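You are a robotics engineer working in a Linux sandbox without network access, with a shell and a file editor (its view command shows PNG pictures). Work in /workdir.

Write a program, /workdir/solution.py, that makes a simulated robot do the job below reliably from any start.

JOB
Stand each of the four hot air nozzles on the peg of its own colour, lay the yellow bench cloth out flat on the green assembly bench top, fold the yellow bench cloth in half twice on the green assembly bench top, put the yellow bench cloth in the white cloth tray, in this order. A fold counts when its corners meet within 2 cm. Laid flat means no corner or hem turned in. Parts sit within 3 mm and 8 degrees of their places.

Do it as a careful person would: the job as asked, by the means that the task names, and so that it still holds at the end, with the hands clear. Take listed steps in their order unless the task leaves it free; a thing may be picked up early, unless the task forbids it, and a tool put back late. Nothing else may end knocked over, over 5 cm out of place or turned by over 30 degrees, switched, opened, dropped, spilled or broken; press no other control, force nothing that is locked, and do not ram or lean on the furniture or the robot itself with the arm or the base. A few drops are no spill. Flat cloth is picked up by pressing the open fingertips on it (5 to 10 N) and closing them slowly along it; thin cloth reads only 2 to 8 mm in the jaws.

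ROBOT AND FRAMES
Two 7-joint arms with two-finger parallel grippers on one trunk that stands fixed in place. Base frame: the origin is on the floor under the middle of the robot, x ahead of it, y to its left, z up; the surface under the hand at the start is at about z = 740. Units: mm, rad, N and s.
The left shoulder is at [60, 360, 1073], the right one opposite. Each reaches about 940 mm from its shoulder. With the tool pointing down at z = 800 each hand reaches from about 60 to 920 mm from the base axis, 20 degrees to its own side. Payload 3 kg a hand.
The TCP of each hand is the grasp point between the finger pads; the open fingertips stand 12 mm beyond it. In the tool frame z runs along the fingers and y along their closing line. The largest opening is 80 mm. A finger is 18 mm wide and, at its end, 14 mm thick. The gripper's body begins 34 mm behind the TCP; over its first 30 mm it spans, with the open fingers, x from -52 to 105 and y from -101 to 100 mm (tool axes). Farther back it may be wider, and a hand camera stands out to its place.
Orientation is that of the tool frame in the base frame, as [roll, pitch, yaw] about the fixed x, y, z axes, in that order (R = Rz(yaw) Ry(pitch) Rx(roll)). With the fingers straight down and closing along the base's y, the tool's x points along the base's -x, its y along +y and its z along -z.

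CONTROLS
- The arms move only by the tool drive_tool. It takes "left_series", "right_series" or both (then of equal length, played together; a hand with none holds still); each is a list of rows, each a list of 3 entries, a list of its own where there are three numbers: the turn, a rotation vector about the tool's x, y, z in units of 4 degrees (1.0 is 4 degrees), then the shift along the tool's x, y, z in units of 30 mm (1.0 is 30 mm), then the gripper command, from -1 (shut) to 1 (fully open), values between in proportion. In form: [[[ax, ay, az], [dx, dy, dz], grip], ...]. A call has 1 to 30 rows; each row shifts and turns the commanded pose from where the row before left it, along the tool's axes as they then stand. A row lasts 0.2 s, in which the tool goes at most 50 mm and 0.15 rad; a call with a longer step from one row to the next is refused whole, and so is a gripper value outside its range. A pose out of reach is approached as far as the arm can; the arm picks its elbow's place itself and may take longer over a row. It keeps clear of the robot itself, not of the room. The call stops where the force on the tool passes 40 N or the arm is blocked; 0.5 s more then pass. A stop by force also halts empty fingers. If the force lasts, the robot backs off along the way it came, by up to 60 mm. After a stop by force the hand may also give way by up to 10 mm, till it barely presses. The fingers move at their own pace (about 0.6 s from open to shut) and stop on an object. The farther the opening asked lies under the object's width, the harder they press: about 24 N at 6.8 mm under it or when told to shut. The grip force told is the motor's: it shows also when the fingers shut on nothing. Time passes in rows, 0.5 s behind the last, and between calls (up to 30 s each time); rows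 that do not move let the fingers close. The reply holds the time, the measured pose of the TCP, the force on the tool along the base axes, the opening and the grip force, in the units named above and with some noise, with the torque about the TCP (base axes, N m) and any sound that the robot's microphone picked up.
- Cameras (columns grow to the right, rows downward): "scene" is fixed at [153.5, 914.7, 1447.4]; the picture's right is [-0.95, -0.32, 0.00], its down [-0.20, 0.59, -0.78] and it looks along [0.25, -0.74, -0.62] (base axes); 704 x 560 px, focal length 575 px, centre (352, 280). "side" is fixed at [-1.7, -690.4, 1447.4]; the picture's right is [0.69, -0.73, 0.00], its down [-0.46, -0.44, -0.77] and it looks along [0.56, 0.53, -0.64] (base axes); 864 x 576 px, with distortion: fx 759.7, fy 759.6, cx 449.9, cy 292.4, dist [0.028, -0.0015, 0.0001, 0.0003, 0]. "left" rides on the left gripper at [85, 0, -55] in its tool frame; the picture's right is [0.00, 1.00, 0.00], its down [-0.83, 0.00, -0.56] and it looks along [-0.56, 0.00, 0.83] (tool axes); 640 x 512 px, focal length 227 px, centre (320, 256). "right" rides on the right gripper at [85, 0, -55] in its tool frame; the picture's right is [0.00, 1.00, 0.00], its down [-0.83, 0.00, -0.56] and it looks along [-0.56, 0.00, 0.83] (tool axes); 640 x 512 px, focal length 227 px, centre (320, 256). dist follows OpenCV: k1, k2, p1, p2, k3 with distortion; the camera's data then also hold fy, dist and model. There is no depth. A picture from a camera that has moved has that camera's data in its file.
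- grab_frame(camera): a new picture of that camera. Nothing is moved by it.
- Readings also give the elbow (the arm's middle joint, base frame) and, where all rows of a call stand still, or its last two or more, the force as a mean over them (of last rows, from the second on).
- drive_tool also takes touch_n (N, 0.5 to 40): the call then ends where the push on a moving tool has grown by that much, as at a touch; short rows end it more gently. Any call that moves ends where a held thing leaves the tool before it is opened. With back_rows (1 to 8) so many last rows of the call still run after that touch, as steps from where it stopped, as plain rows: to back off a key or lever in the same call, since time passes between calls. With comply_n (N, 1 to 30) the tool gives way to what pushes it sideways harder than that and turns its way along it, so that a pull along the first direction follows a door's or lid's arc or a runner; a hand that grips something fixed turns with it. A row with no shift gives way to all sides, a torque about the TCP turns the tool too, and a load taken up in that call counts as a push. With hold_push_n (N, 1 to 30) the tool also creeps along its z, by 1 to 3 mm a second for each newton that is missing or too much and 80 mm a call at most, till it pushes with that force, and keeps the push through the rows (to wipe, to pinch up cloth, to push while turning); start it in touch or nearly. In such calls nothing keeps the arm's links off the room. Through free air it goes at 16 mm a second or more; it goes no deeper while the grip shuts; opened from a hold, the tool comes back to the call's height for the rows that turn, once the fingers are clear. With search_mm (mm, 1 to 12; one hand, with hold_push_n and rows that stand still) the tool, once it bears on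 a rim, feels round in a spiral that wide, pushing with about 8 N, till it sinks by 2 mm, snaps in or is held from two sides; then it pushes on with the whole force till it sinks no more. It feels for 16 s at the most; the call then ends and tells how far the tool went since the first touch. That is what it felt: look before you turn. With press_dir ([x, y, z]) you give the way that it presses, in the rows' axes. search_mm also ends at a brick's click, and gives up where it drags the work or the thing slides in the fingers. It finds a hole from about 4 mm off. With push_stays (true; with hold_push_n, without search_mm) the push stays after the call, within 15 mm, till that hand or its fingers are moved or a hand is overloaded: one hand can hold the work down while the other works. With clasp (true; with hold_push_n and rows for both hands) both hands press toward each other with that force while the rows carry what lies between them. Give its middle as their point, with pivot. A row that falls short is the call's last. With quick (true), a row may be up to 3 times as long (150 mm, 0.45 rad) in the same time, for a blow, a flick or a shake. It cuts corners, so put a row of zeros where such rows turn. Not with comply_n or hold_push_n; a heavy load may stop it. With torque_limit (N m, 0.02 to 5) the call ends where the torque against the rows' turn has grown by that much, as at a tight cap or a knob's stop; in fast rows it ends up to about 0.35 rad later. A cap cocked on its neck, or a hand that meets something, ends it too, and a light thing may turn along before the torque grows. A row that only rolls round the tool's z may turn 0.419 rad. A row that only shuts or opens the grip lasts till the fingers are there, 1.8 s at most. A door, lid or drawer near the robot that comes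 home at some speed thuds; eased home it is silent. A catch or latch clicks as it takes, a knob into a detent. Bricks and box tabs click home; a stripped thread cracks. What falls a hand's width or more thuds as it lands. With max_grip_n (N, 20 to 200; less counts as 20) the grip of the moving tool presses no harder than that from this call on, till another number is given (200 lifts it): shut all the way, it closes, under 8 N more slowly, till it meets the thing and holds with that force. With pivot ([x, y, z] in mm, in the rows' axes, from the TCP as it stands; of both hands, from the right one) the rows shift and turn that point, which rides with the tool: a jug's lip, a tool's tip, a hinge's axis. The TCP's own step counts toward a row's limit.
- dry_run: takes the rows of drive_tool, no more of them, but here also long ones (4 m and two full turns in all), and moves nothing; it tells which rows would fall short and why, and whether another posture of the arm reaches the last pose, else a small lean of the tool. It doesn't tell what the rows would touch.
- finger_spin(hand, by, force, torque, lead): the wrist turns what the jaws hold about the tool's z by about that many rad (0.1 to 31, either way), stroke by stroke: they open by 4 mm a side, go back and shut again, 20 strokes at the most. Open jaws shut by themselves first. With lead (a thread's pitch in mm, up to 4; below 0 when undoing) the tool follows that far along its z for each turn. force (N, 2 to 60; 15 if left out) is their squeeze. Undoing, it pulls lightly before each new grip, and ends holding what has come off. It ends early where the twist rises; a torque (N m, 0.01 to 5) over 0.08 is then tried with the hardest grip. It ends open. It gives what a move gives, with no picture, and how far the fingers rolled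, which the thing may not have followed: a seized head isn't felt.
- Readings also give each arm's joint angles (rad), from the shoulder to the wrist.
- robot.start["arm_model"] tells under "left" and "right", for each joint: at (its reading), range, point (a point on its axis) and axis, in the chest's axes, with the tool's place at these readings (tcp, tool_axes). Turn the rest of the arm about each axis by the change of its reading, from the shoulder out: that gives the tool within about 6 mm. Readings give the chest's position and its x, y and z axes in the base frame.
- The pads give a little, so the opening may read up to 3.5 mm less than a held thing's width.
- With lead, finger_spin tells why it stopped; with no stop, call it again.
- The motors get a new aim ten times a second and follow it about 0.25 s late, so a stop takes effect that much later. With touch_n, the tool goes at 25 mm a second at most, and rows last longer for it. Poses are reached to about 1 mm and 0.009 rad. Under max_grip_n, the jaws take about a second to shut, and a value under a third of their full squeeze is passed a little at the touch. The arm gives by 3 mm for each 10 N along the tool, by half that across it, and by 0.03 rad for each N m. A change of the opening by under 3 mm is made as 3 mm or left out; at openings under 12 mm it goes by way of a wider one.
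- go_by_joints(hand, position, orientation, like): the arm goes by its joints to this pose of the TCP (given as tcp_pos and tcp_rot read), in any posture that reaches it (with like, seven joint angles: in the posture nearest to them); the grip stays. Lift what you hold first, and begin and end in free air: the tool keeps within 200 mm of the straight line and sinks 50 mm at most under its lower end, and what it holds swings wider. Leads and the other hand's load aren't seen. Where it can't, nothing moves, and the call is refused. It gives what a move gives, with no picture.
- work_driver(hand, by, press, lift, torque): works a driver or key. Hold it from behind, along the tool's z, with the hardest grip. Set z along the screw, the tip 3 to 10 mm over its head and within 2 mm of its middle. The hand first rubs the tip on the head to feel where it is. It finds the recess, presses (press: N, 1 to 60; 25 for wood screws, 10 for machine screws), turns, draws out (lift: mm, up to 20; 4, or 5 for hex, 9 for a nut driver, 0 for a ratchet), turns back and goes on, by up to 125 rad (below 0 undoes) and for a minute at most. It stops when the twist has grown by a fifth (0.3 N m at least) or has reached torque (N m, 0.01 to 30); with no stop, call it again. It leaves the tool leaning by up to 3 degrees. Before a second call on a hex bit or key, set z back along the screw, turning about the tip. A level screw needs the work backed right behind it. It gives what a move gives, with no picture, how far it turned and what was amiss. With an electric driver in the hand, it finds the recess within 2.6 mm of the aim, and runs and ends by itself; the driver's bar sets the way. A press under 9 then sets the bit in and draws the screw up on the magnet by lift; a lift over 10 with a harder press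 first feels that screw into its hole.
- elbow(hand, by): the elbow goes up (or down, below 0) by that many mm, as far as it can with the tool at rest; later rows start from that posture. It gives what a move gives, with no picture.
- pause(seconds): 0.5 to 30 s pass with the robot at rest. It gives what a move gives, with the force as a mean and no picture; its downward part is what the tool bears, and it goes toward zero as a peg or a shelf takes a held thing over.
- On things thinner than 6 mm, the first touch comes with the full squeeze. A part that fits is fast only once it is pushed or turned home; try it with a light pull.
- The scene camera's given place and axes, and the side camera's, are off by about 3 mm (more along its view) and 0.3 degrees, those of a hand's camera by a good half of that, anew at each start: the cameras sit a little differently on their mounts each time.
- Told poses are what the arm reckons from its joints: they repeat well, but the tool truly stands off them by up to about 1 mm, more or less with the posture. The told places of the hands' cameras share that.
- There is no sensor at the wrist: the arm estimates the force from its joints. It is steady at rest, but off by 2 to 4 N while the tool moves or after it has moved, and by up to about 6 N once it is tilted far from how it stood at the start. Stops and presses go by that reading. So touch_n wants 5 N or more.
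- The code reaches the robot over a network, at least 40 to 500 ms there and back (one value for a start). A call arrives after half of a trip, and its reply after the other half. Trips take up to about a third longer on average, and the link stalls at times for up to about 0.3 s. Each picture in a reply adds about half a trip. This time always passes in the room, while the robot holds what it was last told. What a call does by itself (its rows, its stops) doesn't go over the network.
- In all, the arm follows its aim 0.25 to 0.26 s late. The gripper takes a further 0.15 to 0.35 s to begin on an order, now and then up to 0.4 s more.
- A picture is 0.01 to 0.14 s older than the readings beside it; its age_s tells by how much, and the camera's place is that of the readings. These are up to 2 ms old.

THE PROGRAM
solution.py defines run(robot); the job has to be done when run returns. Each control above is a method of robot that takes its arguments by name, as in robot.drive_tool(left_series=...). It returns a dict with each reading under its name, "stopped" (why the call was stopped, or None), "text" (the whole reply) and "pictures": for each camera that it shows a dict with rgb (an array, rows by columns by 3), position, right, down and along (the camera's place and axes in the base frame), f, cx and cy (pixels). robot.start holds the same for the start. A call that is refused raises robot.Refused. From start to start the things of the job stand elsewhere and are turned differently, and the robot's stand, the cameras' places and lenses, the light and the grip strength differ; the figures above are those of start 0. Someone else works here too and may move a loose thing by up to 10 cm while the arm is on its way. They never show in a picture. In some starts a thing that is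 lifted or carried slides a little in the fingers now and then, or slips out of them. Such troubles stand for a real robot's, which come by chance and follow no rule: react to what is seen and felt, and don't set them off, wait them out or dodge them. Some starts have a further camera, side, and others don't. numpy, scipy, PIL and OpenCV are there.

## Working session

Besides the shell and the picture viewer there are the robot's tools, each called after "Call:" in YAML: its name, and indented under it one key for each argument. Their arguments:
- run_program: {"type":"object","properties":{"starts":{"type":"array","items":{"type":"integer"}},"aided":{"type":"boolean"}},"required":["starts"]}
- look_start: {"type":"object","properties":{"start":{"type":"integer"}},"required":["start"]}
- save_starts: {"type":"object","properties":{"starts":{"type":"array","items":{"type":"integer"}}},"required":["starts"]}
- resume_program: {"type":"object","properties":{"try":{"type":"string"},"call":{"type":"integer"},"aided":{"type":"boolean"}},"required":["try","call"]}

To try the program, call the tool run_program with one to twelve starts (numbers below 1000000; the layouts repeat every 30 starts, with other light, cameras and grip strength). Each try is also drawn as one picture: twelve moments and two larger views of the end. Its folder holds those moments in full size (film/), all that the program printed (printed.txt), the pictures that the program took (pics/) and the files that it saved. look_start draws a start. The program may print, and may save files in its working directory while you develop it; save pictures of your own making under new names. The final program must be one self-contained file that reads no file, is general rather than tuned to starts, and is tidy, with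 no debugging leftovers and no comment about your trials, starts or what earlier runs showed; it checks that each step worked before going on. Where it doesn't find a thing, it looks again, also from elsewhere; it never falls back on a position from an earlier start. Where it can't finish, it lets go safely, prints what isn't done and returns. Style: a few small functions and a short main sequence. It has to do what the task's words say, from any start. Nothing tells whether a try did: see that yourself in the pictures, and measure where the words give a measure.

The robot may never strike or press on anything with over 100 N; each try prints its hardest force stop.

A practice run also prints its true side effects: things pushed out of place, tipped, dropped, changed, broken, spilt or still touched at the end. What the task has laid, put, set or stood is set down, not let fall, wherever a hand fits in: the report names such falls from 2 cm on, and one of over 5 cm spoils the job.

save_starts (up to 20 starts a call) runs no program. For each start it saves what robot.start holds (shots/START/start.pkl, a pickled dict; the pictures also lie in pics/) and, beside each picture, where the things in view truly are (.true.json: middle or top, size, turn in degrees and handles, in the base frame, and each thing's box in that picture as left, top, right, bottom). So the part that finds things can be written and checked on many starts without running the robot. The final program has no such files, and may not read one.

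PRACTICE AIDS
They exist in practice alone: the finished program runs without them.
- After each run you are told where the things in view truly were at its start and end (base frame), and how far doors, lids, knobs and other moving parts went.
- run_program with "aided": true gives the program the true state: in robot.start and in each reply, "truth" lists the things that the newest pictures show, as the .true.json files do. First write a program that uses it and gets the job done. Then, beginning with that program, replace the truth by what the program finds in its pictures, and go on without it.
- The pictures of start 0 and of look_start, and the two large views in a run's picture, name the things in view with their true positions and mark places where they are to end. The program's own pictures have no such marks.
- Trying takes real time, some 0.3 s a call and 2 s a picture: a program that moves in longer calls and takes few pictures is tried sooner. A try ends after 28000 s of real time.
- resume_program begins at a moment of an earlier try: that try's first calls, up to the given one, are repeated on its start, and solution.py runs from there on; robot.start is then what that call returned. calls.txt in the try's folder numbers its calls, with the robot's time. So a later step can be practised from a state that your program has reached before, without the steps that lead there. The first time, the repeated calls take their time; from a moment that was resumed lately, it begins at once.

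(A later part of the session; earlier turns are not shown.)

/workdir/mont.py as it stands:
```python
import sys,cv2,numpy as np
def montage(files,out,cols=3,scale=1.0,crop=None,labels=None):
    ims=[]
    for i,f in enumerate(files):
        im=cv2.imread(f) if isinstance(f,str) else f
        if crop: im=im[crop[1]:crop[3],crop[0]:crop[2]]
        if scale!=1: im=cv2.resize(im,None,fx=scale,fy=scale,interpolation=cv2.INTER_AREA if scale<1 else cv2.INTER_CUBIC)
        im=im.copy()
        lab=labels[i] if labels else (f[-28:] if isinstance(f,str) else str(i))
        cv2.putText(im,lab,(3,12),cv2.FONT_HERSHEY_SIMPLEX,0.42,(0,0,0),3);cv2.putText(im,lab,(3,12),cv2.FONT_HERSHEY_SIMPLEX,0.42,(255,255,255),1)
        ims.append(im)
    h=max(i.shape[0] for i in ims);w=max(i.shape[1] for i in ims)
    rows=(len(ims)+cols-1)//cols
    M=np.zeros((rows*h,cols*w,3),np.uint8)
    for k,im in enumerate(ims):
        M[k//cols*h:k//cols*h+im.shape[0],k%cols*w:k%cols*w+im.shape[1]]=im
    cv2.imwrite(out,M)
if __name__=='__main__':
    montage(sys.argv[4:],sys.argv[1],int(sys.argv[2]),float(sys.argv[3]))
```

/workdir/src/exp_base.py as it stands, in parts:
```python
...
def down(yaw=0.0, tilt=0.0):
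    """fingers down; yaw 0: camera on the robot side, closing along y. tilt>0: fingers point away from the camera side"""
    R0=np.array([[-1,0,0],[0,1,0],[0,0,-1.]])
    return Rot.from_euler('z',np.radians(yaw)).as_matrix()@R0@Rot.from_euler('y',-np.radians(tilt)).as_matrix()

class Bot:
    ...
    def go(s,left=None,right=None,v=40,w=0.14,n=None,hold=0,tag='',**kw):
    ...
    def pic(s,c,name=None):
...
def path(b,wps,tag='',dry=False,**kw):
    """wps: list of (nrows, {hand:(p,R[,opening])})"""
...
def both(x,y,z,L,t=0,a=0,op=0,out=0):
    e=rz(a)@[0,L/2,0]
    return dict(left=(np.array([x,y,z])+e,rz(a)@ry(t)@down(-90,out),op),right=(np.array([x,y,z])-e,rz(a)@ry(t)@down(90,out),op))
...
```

Call:
resume_program:
  try: "011_start0"
  call: 93
  aided: true

```text
start 0: the program ran to its end; ended at 201 s after 19 calls; force stops 1, the hardest at 40 N; side effects: none; picture: runs/012_start0/film.png
truly, at the start (base frame, mm): fine nozzle middle [442.0, -249.0, 769.0], turned 41.0 degrees; small nozzle middle [515.0, -213.0, 769.0], turned 78.0 degrees; medium nozzle middle [390.0, -384.0, 751.0], turned -123.0 degrees; wide nozzle middle [469.0, -307.0, 769.0], turned -85.0 degrees; yellow bench cloth middle [534.0, 97.0, 766.0], its own corners [[578.0, 140.0, 741.0], [627.0, 75.0, 750.0], [516.0, 14.0, 745.0], [523.0, 235.0, 741.0]], 17% lying open; green assembly bench top top [700.0, 60.0, 740.0], turned -90.0 degrees; white cloth tray top [562.0, 409.0, 744.0], turned 85.0 degrees; nozzle rack middle [585.0, -300.0, 760.0], turned -90.0 degrees; nozzle panel middle [535.0, -300.0, 744.0], turned -90.0 degrees; cloth tray middle [562.0, 409.0, 755.0], turned -95.0 degrees
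truly, at the end (base frame, mm): fine nozzle middle [442.0, -249.0, 769.0], turned 41.0 degrees; small nozzle middle [515.0, -213.0, 769.0], turned 78.0 degrees; medium nozzle middle [390.0, -384.0, 751.0], turned -123.0 degrees; wide nozzle middle [469.0, -307.0, 769.0], turned -85.0 degrees; yellow bench cloth middle [586.0, 24.0, 743.0], its own corners [[779.0, -124.0, 742.0], [778.0, 172.0, 741.0], [416.0, 168.0, 741.0], [428.0, -127.0, 741.0]], 88% lying open; green assembly bench top top [700.0, 60.0, 740.0], turned -90.0 degrees; white cloth tray top [562.0, 409.0, 744.0], turned 85.0 degrees; nozzle rack middle [585.0, -300.0, 760.0], turned -90.0 degrees; nozzle panel middle [535.0, -300.0, 744.0], turned -90.0 degrees; cloth tray middle [562.0, 409.0, 755.0], turned -95.0 degrees
, [787, 173, 741], [415, 177, 740], [428, -115, 740]] 0.9
[  42] t=179.5  stopped in row 1 (right hand): the force on the tool passed its limit  |l [414.3, 163.7, 755.1] F[1.9, -0.8, 0.4] o6.8 |r [415.2, -98.9, 755.3] F[-1.4, -0.5, 3.5] o3.2
   extra {'stops so far': '1, the hardest at 40 N', 'stopped in row 1 (right hand)': 'the force on the tool passed its limit at 40 N (the readings are from after the stop); the commanded pose is now the measured one'}
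   pic 3 left [[788, -122, 741], [787, 173, 741], [420, 179, 741], [426, -115, 741]] 0.91
   pic 4 right [[788, -122, 741], [787, 173, 741], [420, 179, 742], [426, -115, 741]] 0.91
[  52] t=183.3   |l [580.8, 79.5, 1049.0] F[0.4, 0.1, -2.9] o79.9 |r [499.6, -250.8, 1000.0] F[-1.5, 0.1, -1.0] o79.6
   extra {'stops so far': '1, the hardest at 40 N'}
   pic 5 left [[789, -122, 742], [785, 173, 741], [414, 167, 741], [427, -128, 744]] 0.91
[  59] t=187.5   |l [599.9, 152.7, 754.1] F[0.5, -0.4, 5.9] o35.6 |r [606.8, -108.5, 754.4] F[-2.2, -2.2, 8.8] o35.6
   extra {'stops so far': '1, the hardest at 40 N'}
[  65] t=189.8 pinch  stopped in row 3 (right hand): the held thing left the tool; the comma |l [600.6, 152.8, 754.5] F[0.5, -1.2, 2.8] o13.0 |r [608.2, -107.9, 754.8] F[-0.3, 0.2, -0.2] o13.3
   extra {'stops so far': '1, the hardest at 40 N', 'stopped in row 3 (right hand)': 'the held thing left the tool; the commanded pose is now the measured one'}
[  68] t=191.9   |l [599.7, 156.4, 983.6] F[2.3, -0.8, 0.3] o0.0 |r [607.4, -111.2, 984.1] F[-0.4, 0.5, -1.1] o0.0
   extra {'stops so far': '1, the hardest at 40 N'}
   pic 6 scene [[779, -124, 742], [778, 172, 741], [416, 168, 741], [428, -127, 741]] 0.88
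[  74] t=196.1   |l [784.0, 155.3, 763.5] F[1.0, -1.2, 0.3] o0.0 |r [784.4, -110.4, 763.6] F[-1.0, -0.4, -1.2] o0.0
   extra {'stops so far': '1, the hardest at 40 N'}
   pic 7 left [[779, -124, 742], [778, 172, 741], [416, 168, 741], [428, -127, 741]] 0.88
[  79] t=198.2   |l [799.2, 156.5, 849.6] F[1.3, -2.4, -0.4] o40.0 |r [798.4, -111.0, 849.6] F[-0.1, -0.2, -0.1] o40.0
   extra {'stops so far': '1, the hardest at 40 N'}
[  82] t=200.9   |l [718.8, 87.3, 916.5] F[1.4, -0.3, -1.7] o69.8 |r [575.1, -215.4, 961.2] F[-0.3, 1.2, -1.4] o69.8
   extra {'left hand out of reach, approached as far as the arm can': 'row 9 (row 9: the arm is stretched; short by 16.0 mm and 0.14 rad)', 'stops so far': '1, the hardest at 40 N'}
   pic 8 left [[779, -124, 742], [778, 172, 741], [416, 168, 741], [428, -127, 741]] 0.88
```

```bash
cd /workdir && head -12 runs/012_start0/printed.txt | cut -c1-330;  python3 mont.py view/a.png 3 0.8 $(ls runs/012_start0/pics/*.png | tail -8 | head -5)
```

```text
DRY {'stopped': None, 'every row is in reach': '', 'pictures': {}}
[  21] t=173.3   |l [859.1, 160.3, 1165.8] F[-0.1, -2.8, 0.8] o2.2 |r [858.5, -101.7, 1168.0] F[1.0, -2.4, -1.9] o1.8
   pic 1 scene [[889, -129, 789], [917, 152, 784], [869, 174, 1154], [868, -119, 1143]] 0.08
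[  37] t=178.3   |l [414.3, 163.7, 755.0] F[0.8, -2.8, 9.9] o2.5 |r [414.5, -99.1, 755.4] F[0.4, 0.5, 2.8] o2.2
   pic 2 left [[788, -122, 741], [787, 173, 741], [415, 177, 740], [428, -115, 740]] 0.9
[  42] t=179.5  stopped in row 1 (right hand): the force on the tool passed its limit  |l [414.3, 163.7, 755.1] F[1.9, -0.8, 0.4] o6.8 |r [415.2, -98.9, 755.3] F[-1.4, -0.5, 3.5] o3.2
   extra {'stops so far': '1, the hardest at 40 N', 'stopped in row 1 (right hand)': 'the force on the tool passed its limit at 40 N (the readings are from after the stop); the commanded pose is now the measured one'}
   pic 3 left [[788, -122, 741], [787, 173, 741], [420, 179, 741], [426, -115, 741]] 0.91
   pic 4 right [[788, -122, 741], [787, 173, 741], [420, 179, 742], [426, -115, 741]] 0.91
[  52] t=183.3   |l [580.8, 79.5, 1049.0] F[0.4, 0.1, -2.9] o79.9 |r [499.6, -250.8, 1000.0] F[-1.5, 0.1, -1.0] o79.6
   extra {'stops so far': '1, the hardest at 40 N'}
   pic 5 left [[789, -122, 742], [785, 173, 741], [414, 167, 741], [427, -128, 744]] 0.91
```

View /workdir/view/a.png

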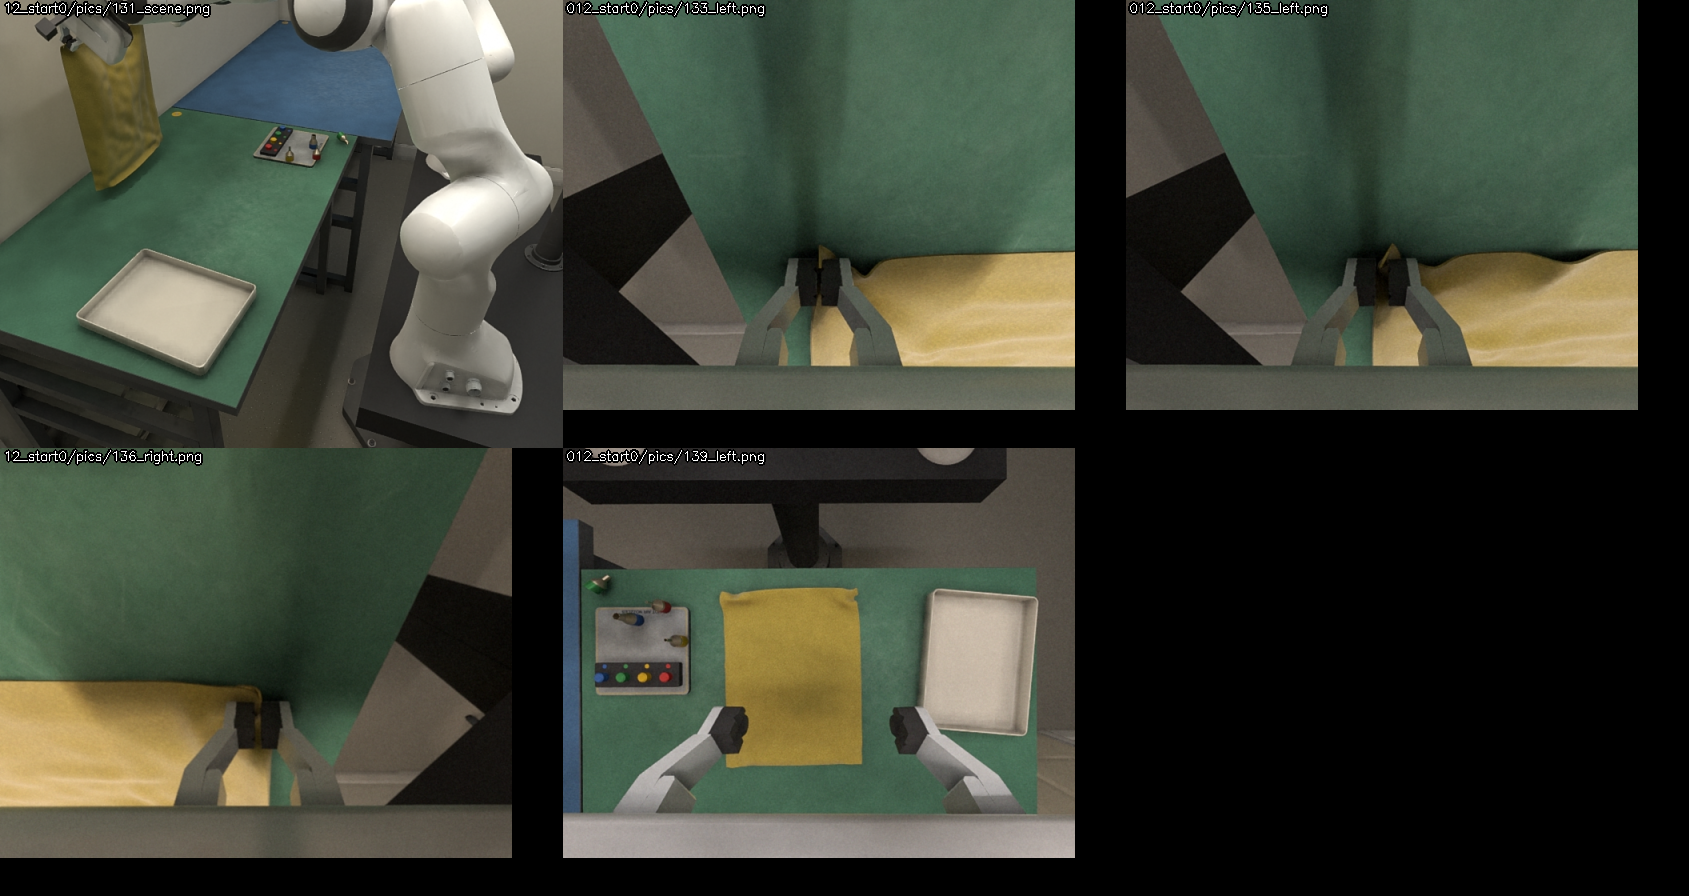

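```bash
cd /workdir && cat > src/e10.py <<'E'
def run(robot):
    b=Bot(robot)
    b.go(left=([560,100,1050],down(0),0),right=([560,-150,1050],down(90,56)))
    b.pic('right')
    b.go(left=([560,60,1000],down(0),0),right=([530,-130,1050],down(90,56)))
    b.pic('right')
    b.go(left=([560,60,1000],down(-90),0))
    b.pic('right')
    b.go(left=([560,100,1000],down(-180),0))
    b.go(left=([560,60,1000],down(-270),0))
    b.pic('right')
    b.go(left=([560,170,950],down(-90),80),right=([560,-170,950],down(90)))
    import io,contextlib
    for L in (175,265):
      for out in (0,12):
        print('L',L,'out',out)
        for x in (480,600,700):
            for y in (-60,30,120):
                s=''
                for a in (-90,-60,-45,-30,0,30,45,60,90):
                    w=[(1,both(x,y,900,330,0,a,80,out)),(1,both(x,y,900,L,0,a,80,out)),(1,both(x,y,752,L,0,a,80,out))]
                    with contextlib.redirect_stdout(io.StringIO()): r=path(b,w,dry=True)
                    t=r['text']
                    s+=' ok ' if 'every row' in t else (' '+('L' if 'left hand' in t else 'R')+('m' if 'other arm' in t else 's' if 'stretched' in t else '?')+' ')
                    if 'every row' not in t and 'other arm' not in t and 'stretched' not in t: print(t)
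                print(x,y,s)
E
cat src/exp_base.py src/e10.py > solution.py
```

```text
(no output)
```

Call:
run_program:
  starts: [0]

```text
start 0: the program ran to its end; ended at 84 s after 334 calls; force stops 0; side effects: none; picture: runs/013_start0/film.png
truly, at the start (base frame, mm): fine nozzle middle [442.0, -249.0, 769.0], turned 41.0 degrees; small nozzle middle [515.0, -213.0, 769.0], turned 78.0 degrees; medium nozzle middle [390.0, -384.0, 751.0], turned -123.0 degrees; wide nozzle middle [469.0, -307.0, 769.0], turned -85.0 degrees; yellow bench cloth middle [534.0, 97.0, 766.0], its own corners [[578.0, 140.0, 741.0], [627.0, 75.0, 750.0], [516.0, 14.0, 745.0], [523.0, 235.0, 741.0]], 17% lying open; green assembly bench top top [700.0, 60.0, 740.0], turned -90.0 degrees; white cloth tray top [562.0, 409.0, 744.0], turned 85.0 degrees; nozzle rack middle [585.0, -300.0, 760.0], turned -90.0 degrees; nozzle panel middle [535.0, -300.0, 744.0], turned -90.0 degrees; cloth tray middle [562.0, 409.0, 755.0], turned -95.0 degrees
truly, at the end (base frame, mm): fine nozzle middle [442.0, -249.0, 769.0], turned 41.0 degrees; small nozzle middle [515.0, -213.0, 769.0], turned 78.0 degrees; medium nozzle middle [390.0, -384.0, 751.0], turned -123.0 degrees; wide nozzle middle [469.0, -307.0, 769.0], turned -85.0 degrees; yellow bench cloth middle [534.0, 97.0, 766.0], its own corners [[578.0, 140.0, 741.0], [627.0, 75.0, 750.0], [516.0, 14.0, 745.0], [523.0, 235.0, 741.0]], 17% lying open; green assembly bench top top [700.0, 60.0, 740.0], turned -90.0 degrees; white cloth tray top [562.0, 409.0, 744.0], turned 85.0 degrees; nozzle rack middle [585.0, -300.0, 760.0], turned -90.0 degrees; nozzle panel middle [535.0, -300.0, 744.0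], turned -90.0 degrees; cloth tray middle [562.0, 409.0, 755.0], turned -95.0 degrees
[   3] t=3.3   |l [559.6, 99.7, 1050.1] F[0.9, -0.4, -0.3] o0.0 |r [559.9, -150.3, 1050.2] F[0.1, -3.5, 2.0] o79.9
[   6] t=4.7   |l [559.7, 59.9, 1000.0] F[0.3, -2.6, -1.6] o0.0 |r [530.1, -129.2, 1049.9] F[1.8, -3.2, 1.4] o79.9
[  10] t=8.1   |l [560.1, 60.1, 999.8] F[1.1, -0.7, 0.7] o0.0
[  14] t=11.5   |l [559.6, 100.2, 999.8] F[0.6, -0.7, -0.7] o0.0
[  17] t=14.7   |l [559.3, 59.4, 1000.3] F[-1.5, -1.4, -1.4] o0.0
[  23] t=20.3   |l [560.0, 169.9, 950.0] F[-0.4, -1.5, 0.5] o79.9 |r [559.9, -170.0, 949.8] F[0.1, 0.2, 0.4] o79.9
L 175 out 0
480 -60  ok  ok  ok  ok  ok  ok  Lm  Lm  Lm 
480 30  ok  ok  ok  ok  ok  ok  ok  ok  Lm 
480 120  Rm  ok  ok  ok  ok  ok  ok  ok  Lm 
600 -60  Lm  ok  ok  ok  ok  ok  ok  Lm  Lm 
600 30  Lm  ok  ok  ok  ok  ok  ok  Lm  Lm 
600 120  Lm  ok  ok  ok  ok  ok  ok  ok  Lm 
700 -60  Lm  Ls  Ls  ok  ok  ok  Lm  Lm  Lm 
700 30  Lm  Ls  ok  ok  ok  ok  Lm  Lm  Lm 
700 120  Lm  Rm  ok  ok  ok  ok  Rs  Lm  Lm 
L 175 out 12
480 -60  ok  ok  ok  ok  ok  ok  ok  ok  ok 
480 30  ok  ok  ok  ok  ok  ok  ok  ok  ok 
480 120  ok  ok  ok  ok  ok  ok  ok  Lm  ok 
600 -60  Ls  ok  ok  ok  ok  ok  ok  ok  Lm 
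600 30  Ls  ok  ok  ok  ok  ok  ok  ok  Lm 
600 120  ok  ok  ok  ok  ok  ok  ok  Rs  Rs 
700 -60  Lm  Ls  Ls  ok  ok  ok  ok  Rs  Lm 
700 30  Lm  Ls  ok  ok  ok  ok  Rs  Rs  Lm 
700 120  Lm  Ls  ok  ok  ok  ok  Rs  Rs  Rs 
L 265 out 0
480 -60  ok  ok  ok  ok  ok  ok  ok  ok  ok 
480 30  ok  ok  ok  ok  ok  ok  ok  ok  ok 
480 120  ok  ok  ok  ok  ok  ok  ok  ok  ok 
600 -60  Ls  ok  ok  ok  ok  ok  ok  ok  ok 
600 30  ok  ok  ok  ok  ok  ok  ok  ok  ok 
600 120  ok  ok  ok  ok  ok  ok  ok  ok  Rs 
700 -60  Ls  Ls  Ls  ok  ok  ok  ok  Rs  Lm 
700 30  Lm  Ls  ok  ok  ok  ok  ok  Rs  Lm 
700 120  Lm  ok  ok  ok  ok  ok  Rs  Rs  Lm 
L 265 out 12
480 -60  ok  ok  ok  ok  ok  ok  ok  ok  ok 
480 30  ok  ok  ok  ok  ok  ok  ok  ok  ok 
left hand would fall short: row 11 (row 11: the arm can't take that pose from this posture; short by 17.0 mm and 0.0 rad; another posture of the arm reaches the last pose)
480 120  ok  ok  ok  ok  ok  ok  ok  L?  ok 
600 -60  Ls  ok  ok  ok  ok  ok  ok  ok  ok 
600 30  Ls  ok  ok  ok  ok  ok  ok  ok  Rs 
600 120  ok  ok  ok  ok  ok  ok  ok  Rs  Rs 
700 -60  Ls  Ls  Ls  ok  ok  ok  ok  Rs  Lm 
700 30  Ls  Ls  ok  ok  ok  ok  Rs  Rs  Rs 
700 120  Ls  Ls  ok  ok  ok  ok  Rs  Rs  Rs
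```

```bash
cd /workdir; ls; ls runs; cat src/exp_base.py; cat vis.py; cat mont.py; cat summ.py
```

```text
mont.py
pics
runs
shots
solution.py
src
start0
summ.py
view
vis.py
003_start0
004_start0
005_start0
006_start0
007_start0
008_start0
009_start0
010_start0
011_start0
012_start0
013_start0
import time, pickle
import numpy as np, cv2
from scipy.spatial.transform import Rotation as Rot

def down(yaw=0.0, tilt=0.0):
    """fingers down; yaw 0: camera on the robot side, closing along y. tilt>0: fingers point away from the camera side"""
    R0=np.array([[-1,0,0],[0,1,0],[0,0,-1.]])
    return Rot.from_euler('z',np.radians(yaw)).as_matrix()@R0@Rot.from_euler('y',-np.radians(tilt)).as_matrix()

class Bot:
    def __init__(s,robot):
        s.r=robot; s.last=robot.start if 'left_tcp_pos' in robot.start else robot.pause(seconds=0.5); s.grip={h:(-1 if s.last[h+'_grip_force']>5 else min(1,s.last[h+'_opening']/40-1)) for h in('left','right')}; s.n=0; s.t0=time.time()
    def pose(s,h):
        return np.array(s.last[h+'_tcp_pos'],float), Rot.from_euler('xyz',s.last[h+'_tcp_rot']).as_matrix()
    def take(s,rep,tag='',hands=None):
        if 'left_tcp_pos' in rep: s.last=rep
        l=s.last
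        print(f"[{time.time()-s.t0:4.0f}] t={l['t']} {tag} {(rep.get('stopped') or '')[:70]}", *[f"|{h[0]} {l[h+'_tcp_pos']} F{l[h+'_force']} o{l[h+'_opening']}" for h in (hands or ('left','right'))],flush=True)
        ex={k:v for k,v in rep.items() if k not in('stopped','text','t','truth','pictures') and not k.startswith(('left_','right_','chest','left joints','right joints'))}
        if ex: print('   extra',ex)
        return rep
    def go(s,left=None,right=None,v=40,w=0.14,n=None,hold=0,tag='',**kw):
        tg={h:t for h,t in(('left',left),('right',right)) if t is not None}
        N=1;info={}
        for h,t in tg.items():
            p0,R0=s.pose(h); p1=p0 if t[0] is None else np.array(t[0],float); R1=R0 if len(t)<2 or t[1] is None else t[1]
            g=s.grip[h] if len(t)<3 else t[2]/40-1
            rv=Rot.from_matrix(R0.T@R1).as_rotvec(); info[h]=(p0,R0,p1,rv,g)
            N=max(N,int(np.ceil(np.linalg.norm(p1-p0)/v)),int(np.ceil(np.linalg.norm(rv)/w)))
        if n: N=n
        ser={}
        for h,(p0,R0,p1,rv,g) in info.items():
            rows=[]
            for i in range(N):
                Ri=R0@Rot.from_rotvec(rv*i/N).as_matrix()
                rows.append([(rv/N/np.radians(4)).tolist(),(Ri.T@(p1-p0)/N/30).tolist(),float(s.grip[h]+(g-s.grip[h])*(i+1)/N)])
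            rows+=[[[0,0,0],[0,0,0],float(g)]]*hold
            ser[h+'_series']=rows; s.grip[h]=g
        for k in range(0,N+hold,30):
            rep=s.take(s.r.drive_tool(**{a:b[k:k+30] for a,b in ser.items()},**kw),tag,list(tg))
            if rep['stopped']: break
        return rep
    def pic(s,c,name=None):
        rep=s.r.grab_frame(camera=c); p=rep['pictures'][c]
        s.n+=1
        pickle.dump(dict(p,truth=rep.get('truth'),rd={k:v for k,v in s.last.items() if k not in('pictures','arm_model','truth')}),open(f'{name or "p"}_{s.n:03d}_{c}.pkl','wb'))
        s.truth=rep.get('truth'); s.cl=None
        for t in s.truth or []:
            if 'own_corners' in t: s.cl=np.array(t['own_corners']); print('   pic',s.n,c,s.cl.astype(int).tolist(),t['lies_open'],flush=True)
        return p

def rz(a): return Rot.from_euler('z',np.radians(a)).as_matrix()
def ry(a): return Rot.from_euler('y',np.radians(a)).as_matrix()
def rx(a): return Rot.from_euler('x',np.radians(a)).as_matrix()
def unit(v): v=np.array(v,float); return v/np.linalg.norm(v)
def yaw_of(camdir): return np.degrees(np.arctan2(-camdir[1],-camdir[0]))
def pinch(b,hands,op,push=7,still=4,n=6):
    ser={}
    for h in hands:
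        g0=op/40-1
        ser[h+'_series']=[[[0,0,0],[0,0,0],g0]]*still+[[[0,0,0],[0,0,0],g0+(-1-g0)*(i+1)/n] for i in range(n)]
        b.grip[h]=-1
    rep=b.take(b.r.drive_tool(**ser,hold_push_n=push),'pinch',hands)
    print(rep['text'][:0], [b.last[h+'_grip_force'] for h in hands])
def path(b,wps,tag='',dry=False,**kw):
    """wps: list of (nrows, {hand:(p,R[,opening])})"""
    hands=list(wps[0][1]); ser={h:[] for h in hands}
    Ns=[N for N,w in wps]
    for h in hands:
        p0,R0=b.pose(h)
        for k,(N,w) in enumerate(wps):
            t=w[h]; p1=p0 if t[0] is None else np.array(t[0],float); R1=R0 if len(t)<2 or t[1] is None else t[1]
            Ns[k]=max(Ns[k],int(np.ceil(np.linalg.norm(p1-p0)/48)),int(np.ceil(Rot.from_matrix(R0.T@R1).magnitude()/0.145))); p0,R0=p1,R1
    wps=[(N,w) for N,(_,w) in zip(Ns,wps)]
    for h in hands:
        p0,R0=b.pose(h); g0=b.grip[h]
        for N,w in wps:
            t=w[h]; p1=p0 if t[0] is None else np.array(t[0],float); R1=R0 if len(t)<2 or t[1] is None else t[1]; g=g0 if len(t)<3 else t[2]/40-1
            rv=Rot.from_matrix(R0.T@R1).as_rotvec()
            for i in range(N):
                Ri=R0@Rot.from_rotvec(rv*i/N).as_matrix()
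                ser[h].append([(rv/N/np.radians(4)).tolist(),(Ri.T@(p1-p0)/N/30).tolist(),float(g0+(g-g0)*(i+1)/N)])
            p0,R0,g0=p1,R1,g
        if not dry: b.grip[h]=g0
    if dry:
        rep=b.r.dry_run(**{h+'_series':r[:30] for h,r in ser.items()}); print('DRY',{k:v for k,v in rep.items() if k not in('text','truth')}); return rep
    for k in range(0,len(ser[hands[0]]),30):
        rep=b.take(b.r.drive_tool(**{h+'_series':r[k:k+30] for h,r in ser.items()},**kw),tag,hands)
        if rep['stopped']: break
def pinch(b,hands,op,push=7,still=4,n=8,tail=2):
    ser={}
    for h in hands:
        g0=op/40-1
        ser[h+'_series']=[[[0,0,0],[0,0,0],g0]]*still+[[[0,0,0],[0.004*(-1)**i,0,0],g0+(-1-g0)*min(1,(i+1)/n)] for i in range(n+tail)]
        b.grip[h]=-1
    rep=b.take(b.r.drive_tool(**ser,hold_push_n=push),'pinch',hands)
    print([b.last[h+'_grip_force'] for h in hands])
def pinch2(b,hands,op,dz=-3.0,n=8):
    """position controlled"""
    b.go(**{h:(b.pose(h)[0]*[1,1,0]+[0,0,754+dz],None) for h in hands},n=2,hold=1)
    ser={}
    for h in hands:
        g0=op/40-1
        ser[h+'_series']=[[[0,0,0],[0.01*(-1)**i,0,0],g0+(-1-g0)*min(1,(i+1)/n)] for i in range(n)]+[[[0,0,0],[0,0,0],-1]]
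        b.grip[h]=-1
    rep=b.take(b.r.drive_tool(**ser),'pinch',hands)
    print([b.last[h+'_grip_force'] for h in hands])
def both(x,y,z,L,t=0,a=0,op=0,out=0):
    e=rz(a)@[0,L/2,0]
    return dict(left=(np.array([x,y,z])+e,rz(a)@ry(t)@down(-90,out),op),right=(np.array([x,y,z])-e,rz(a)@ry(t)@down(90,out),op))
def squeeze(b,spec,n=8,tag=''):
    ser={}
    for h,s in spec.items():
        g0=b.grip[h]; d=b.pose(h)[1].T@np.array([*s,0.])/n/30
        ser[h+'_series']=[[[0,0,0],(d+[0.01*(-1)**i,0,0]).tolist(),g0+(-1-g0)*min(1,(i+1)/n)] for i in range(n)]+[[[0,0,0],[0,0,0],-1]]
        b.grip[h]=-1
    b.take(b.r.drive_tool(**ser),'pinch '+tag,list(spec))

def squeeze(b,spec,n=3,tag=''):
    ser={}
    for h,s in spec.items():
        op=(b.grip[h]+1)*40; ops=list(np.linspace(op,13,n+1)[1:])+[0]; o0=op; ser[h+'_series']=[]
        for o in ops:
            d=b.pose(h)[1].T@np.array([*s,0.])*(o0-o)/op/30; o0=o
            ser[h+'_series'].append([[0,0,0],d.tolist(),o/40-1])
        ser[h+'_series'].append([[0,0,0],[0,0,0],-1])
        b.grip[h]=-1
    b.take(b.r.drive_tool(**ser),'pinch '+tag,list(spec))
import numpy as np,cv2,pickle,json
def load(f):
    if f.endswith('.pkl'): return pickle.load(open(f,'rb'))
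    p=json.load(open(f[:-4]+'.json')); p['rgb']=cv2.imread(f)[:,:,::-1].copy(); return p
def proj(p,X):
    d=np.asarray(X,float)-p['position']; z=d@np.array(p['along'])
    x=d@np.array(p['right'])/z; y=d@np.array(p['down'])/z
    if 'dist' in p:
        k=p['dist'];r=x*x+y*y;s=1+k[0]*r+k[1]*r*r+k[4]*r**3
        x,y=x*s+2*k[2]*x*y+k[3]*(r+2*x*x),y*s+k[2]*(r+2*y*y)+2*k[3]*x*y
    u=np.stack([p['cx']+p['f']*x,p['cy']+p.get('fy',p['f'])*y],-1); u[z<=0]=-1e4
    return u
def ortho(p,z=742,xr=(350,900),yr=(-300,350),res=1.0,grid=True):
    xs=np.arange(xr[1],xr[0],-res);ys=np.arange(yr[1],yr[0],-res)
    X,Y=np.meshgrid(xs,ys,indexing='ij')
    u=proj(p,np.stack([X,Y,np.full_like(X,z)],-1)).astype(np.float32)-0.5
    im=cv2.remap(p['rgb'][:,:,::-1].copy(),u[...,0],u[...,1],cv2.INTER_LINEAR)
    if grid:
        for x in range(xr[0]//50*50+50,xr[1],50): cv2.putText(im,f'-{x}',(0,int((xr[1]-x)/res)+4),0,0.35,(255,255,255),1)
        for y in range(yr[0]//50*50+50,yr[1],50): cv2.putText(im,f'|{y}',(int((yr[1]-y)/res)-1,im.shape[0]-4),0,0.35,(255,255,255),1)
    return im
import sys,cv2,numpy as np
def montage(files,out,cols=3,scale=1.0,crop=None,labels=None):
    ims=[]
    for i,f in enumerate(files):
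        im=cv2.imread(f) if isinstance(f,str) else f
        if crop: im=im[crop[1]:crop[3],crop[0]:crop[2]]
        if scale!=1: im=cv2.resize(im,None,fx=scale,fy=scale,interpolation=cv2.INTER_AREA if scale<1 else cv2.INTER_CUBIC)
        im=im.copy()
        lab=labels[i] if labels else (f[-28:] if isinstance(f,str) else str(i))
        cv2.putText(im,lab,(3,12),cv2.FONT_HERSHEY_SIMPLEX,0.42,(0,0,0),3);cv2.putText(im,lab,(3,12),cv2.FONT_HERSHEY_SIMPLEX,0.42,(255,255,255),1)
        ims.append(im)
    h=max(i.shape[0] for i in ims);w=max(i.shape[1] for i in ims)
    rows=(len(ims)+cols-1)//cols
    M=np.zeros((rows*h,cols*w,3),np.uint8)
    for k,im in enumerate(ims):
        M[k//cols*h:k//cols*h+im.shape[0],k%cols*w:k%cols*w+im.shape[1]]=im
    cv2.imwrite(out,M)
if __name__=='__main__':
    montage(sys.argv[4:],sys.argv[1],int(sys.argv[2]),float(sys.argv[3]))
import json,glob,pickle,numpy as np
for s in range(30):
    T={}
    for f in glob.glob(f'shots/{s}/pics/*.true.json'):
        for t in json.load(open(f))['things']: T[t['name']]=t
    st=pickle.load(open(f'shots/{s}/start.pkl','rb'))
    print('---',s,list(st['pictures']),'L',st['left_tcp_pos'],'R',st['right_tcp_pos'],st['chest position'], 'scene',st['pictures']['scene']['position'])
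    for n,t in T.items():
        if 'cloth' in n and 'corners' in t: print('  ',n,t['centre'],t['top_z'],t['lies_open'])
        else: print('  ',n,t.get('centre',t.get('top')),t.get('size'),t.get('yaw'),t.get('tilt',''))
```

```bash
cd /workdir; ls runs/013_start0/pics; python3 mont.py view/a.png 2 1 runs/013_start0/pics/*_right.png
```

```text
000_left.json
000_left.png
000_right.json
000_right.png
000_scene.json
000_scene.png
000_side.json
000_side.png
002_right.json
002_right.png
004_right.json
004_right.png
007_right.json
007_right.png
011_right.json
011_right.png
```

View /workdir/view/a.png

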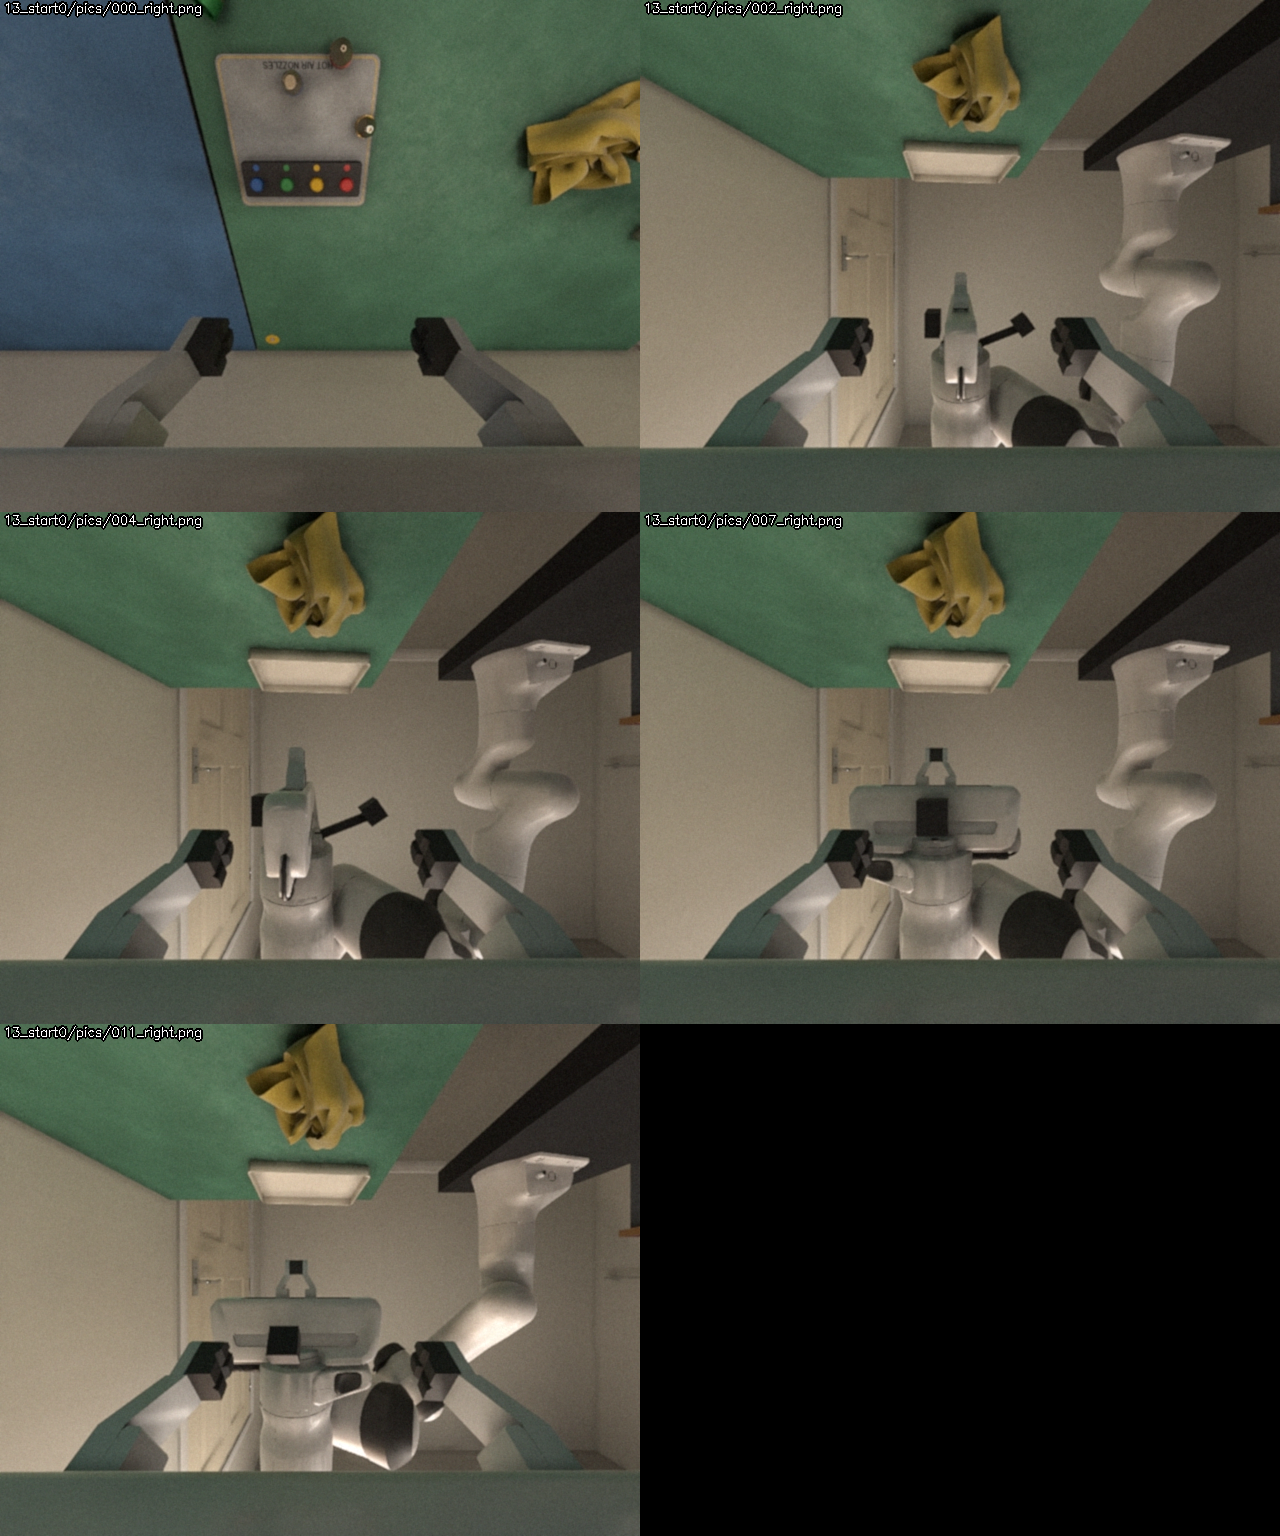

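```bash
cd /workdir; python3 mont.py view/b.png 2 1 start0/pics/000_scene.png start0/pics/000_side.png start0/pics/000_left.png start0/pics/000_right.png; cat shots/0/pics/000_scene.true.json | head -c 5000
```

```text
{"time_s": 0.0, "things": [{"name": "fine nozzle", "centre": [442.0, -249.0, 769.0], "size": [26.0, 26.0, 43.0], "yaw": 41.0, "tilt": 0, "foot_top_z": [748.0, 791.0], "box": [390, 181, 402, 200]}, {"name": "small nozzle", "centre": [515.0, -213.0, 769.0], "size": [26.0, 26.0, 43.0], "yaw": 78.0, "tilt": 0, "foot_top_z": [748.0, 791.0], "box": [357, 183, 368, 203]}, {"name": "medium nozzle", "centre": [390.0, -384.0, 751.0], "size": [26.0, 26.0, 43.0], "yaw": -123.0, "tilt": 108, "foot_top_z": [731.0, 772.0], "box": [421, 164, 437, 181]}, {"name": "wide nozzle", "centre": [469.0, -307.0, 769.0], "size": [26.0, 26.0, 43.0], "yaw": -85.0, "tilt": 0, "foot_top_z": [748.0, 791.0], "box": [386, 167, 397, 187]}, {"name": "yellow bench cloth", "centre": [534.0, 97.0, 766.0], "corners": [[459.0, 161.0, 750.0], [516.0, 14.0, 745.0], [627.0, 75.0, 750.0], [523.0, 235.0, 741.0]], "top_z": 817.0, "own_corners": [[578.0, 140.0, 741.0], [627.0, 75.0, 750.0], [516.0, 14.0, 745.0], [523.0, 235.0, 741.0]], "lies_open": 0.17, "box": [265, 235, 333, 323]}, {"name": "green assembly bench top", "top": [700.0, 60.0, 740.0], "size": [980.0, 670.0], "yaw": -90.0}, {"name": "white cloth tray", "top": [562.0, 409.0, 744.0], "size": [206.0, 276.0], "yaw": 85.0}, {"name": "nozzle rack", "centre": [585.0, -300.0, 760.0], "size": [176.0, 52.0, 24.0], "yaw": -90.0, "tilt": 0, "foot_top_z": [748.0, 772.0], "box": [325, 157, 367, 196]}, {"name": "nozzle panel", "centre": [535.0, -300.0, 744.0], "size": [200.0, 190.0, 8.0], "yaw": -90.0, "tilt": 0, "foot_top_z": [740.0, 748.0], "box": [316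, 159, 411, 210]}, {"name": "cloth tray", "centre": [562.0, 409.0, 755.0], "size": [215.0, 285.0, 30.0], "yaw": -95.0, "tilt": 0, "foot_top_z": [740.0, 770.0], "box": [95, 311, 320, 469]}]}
```

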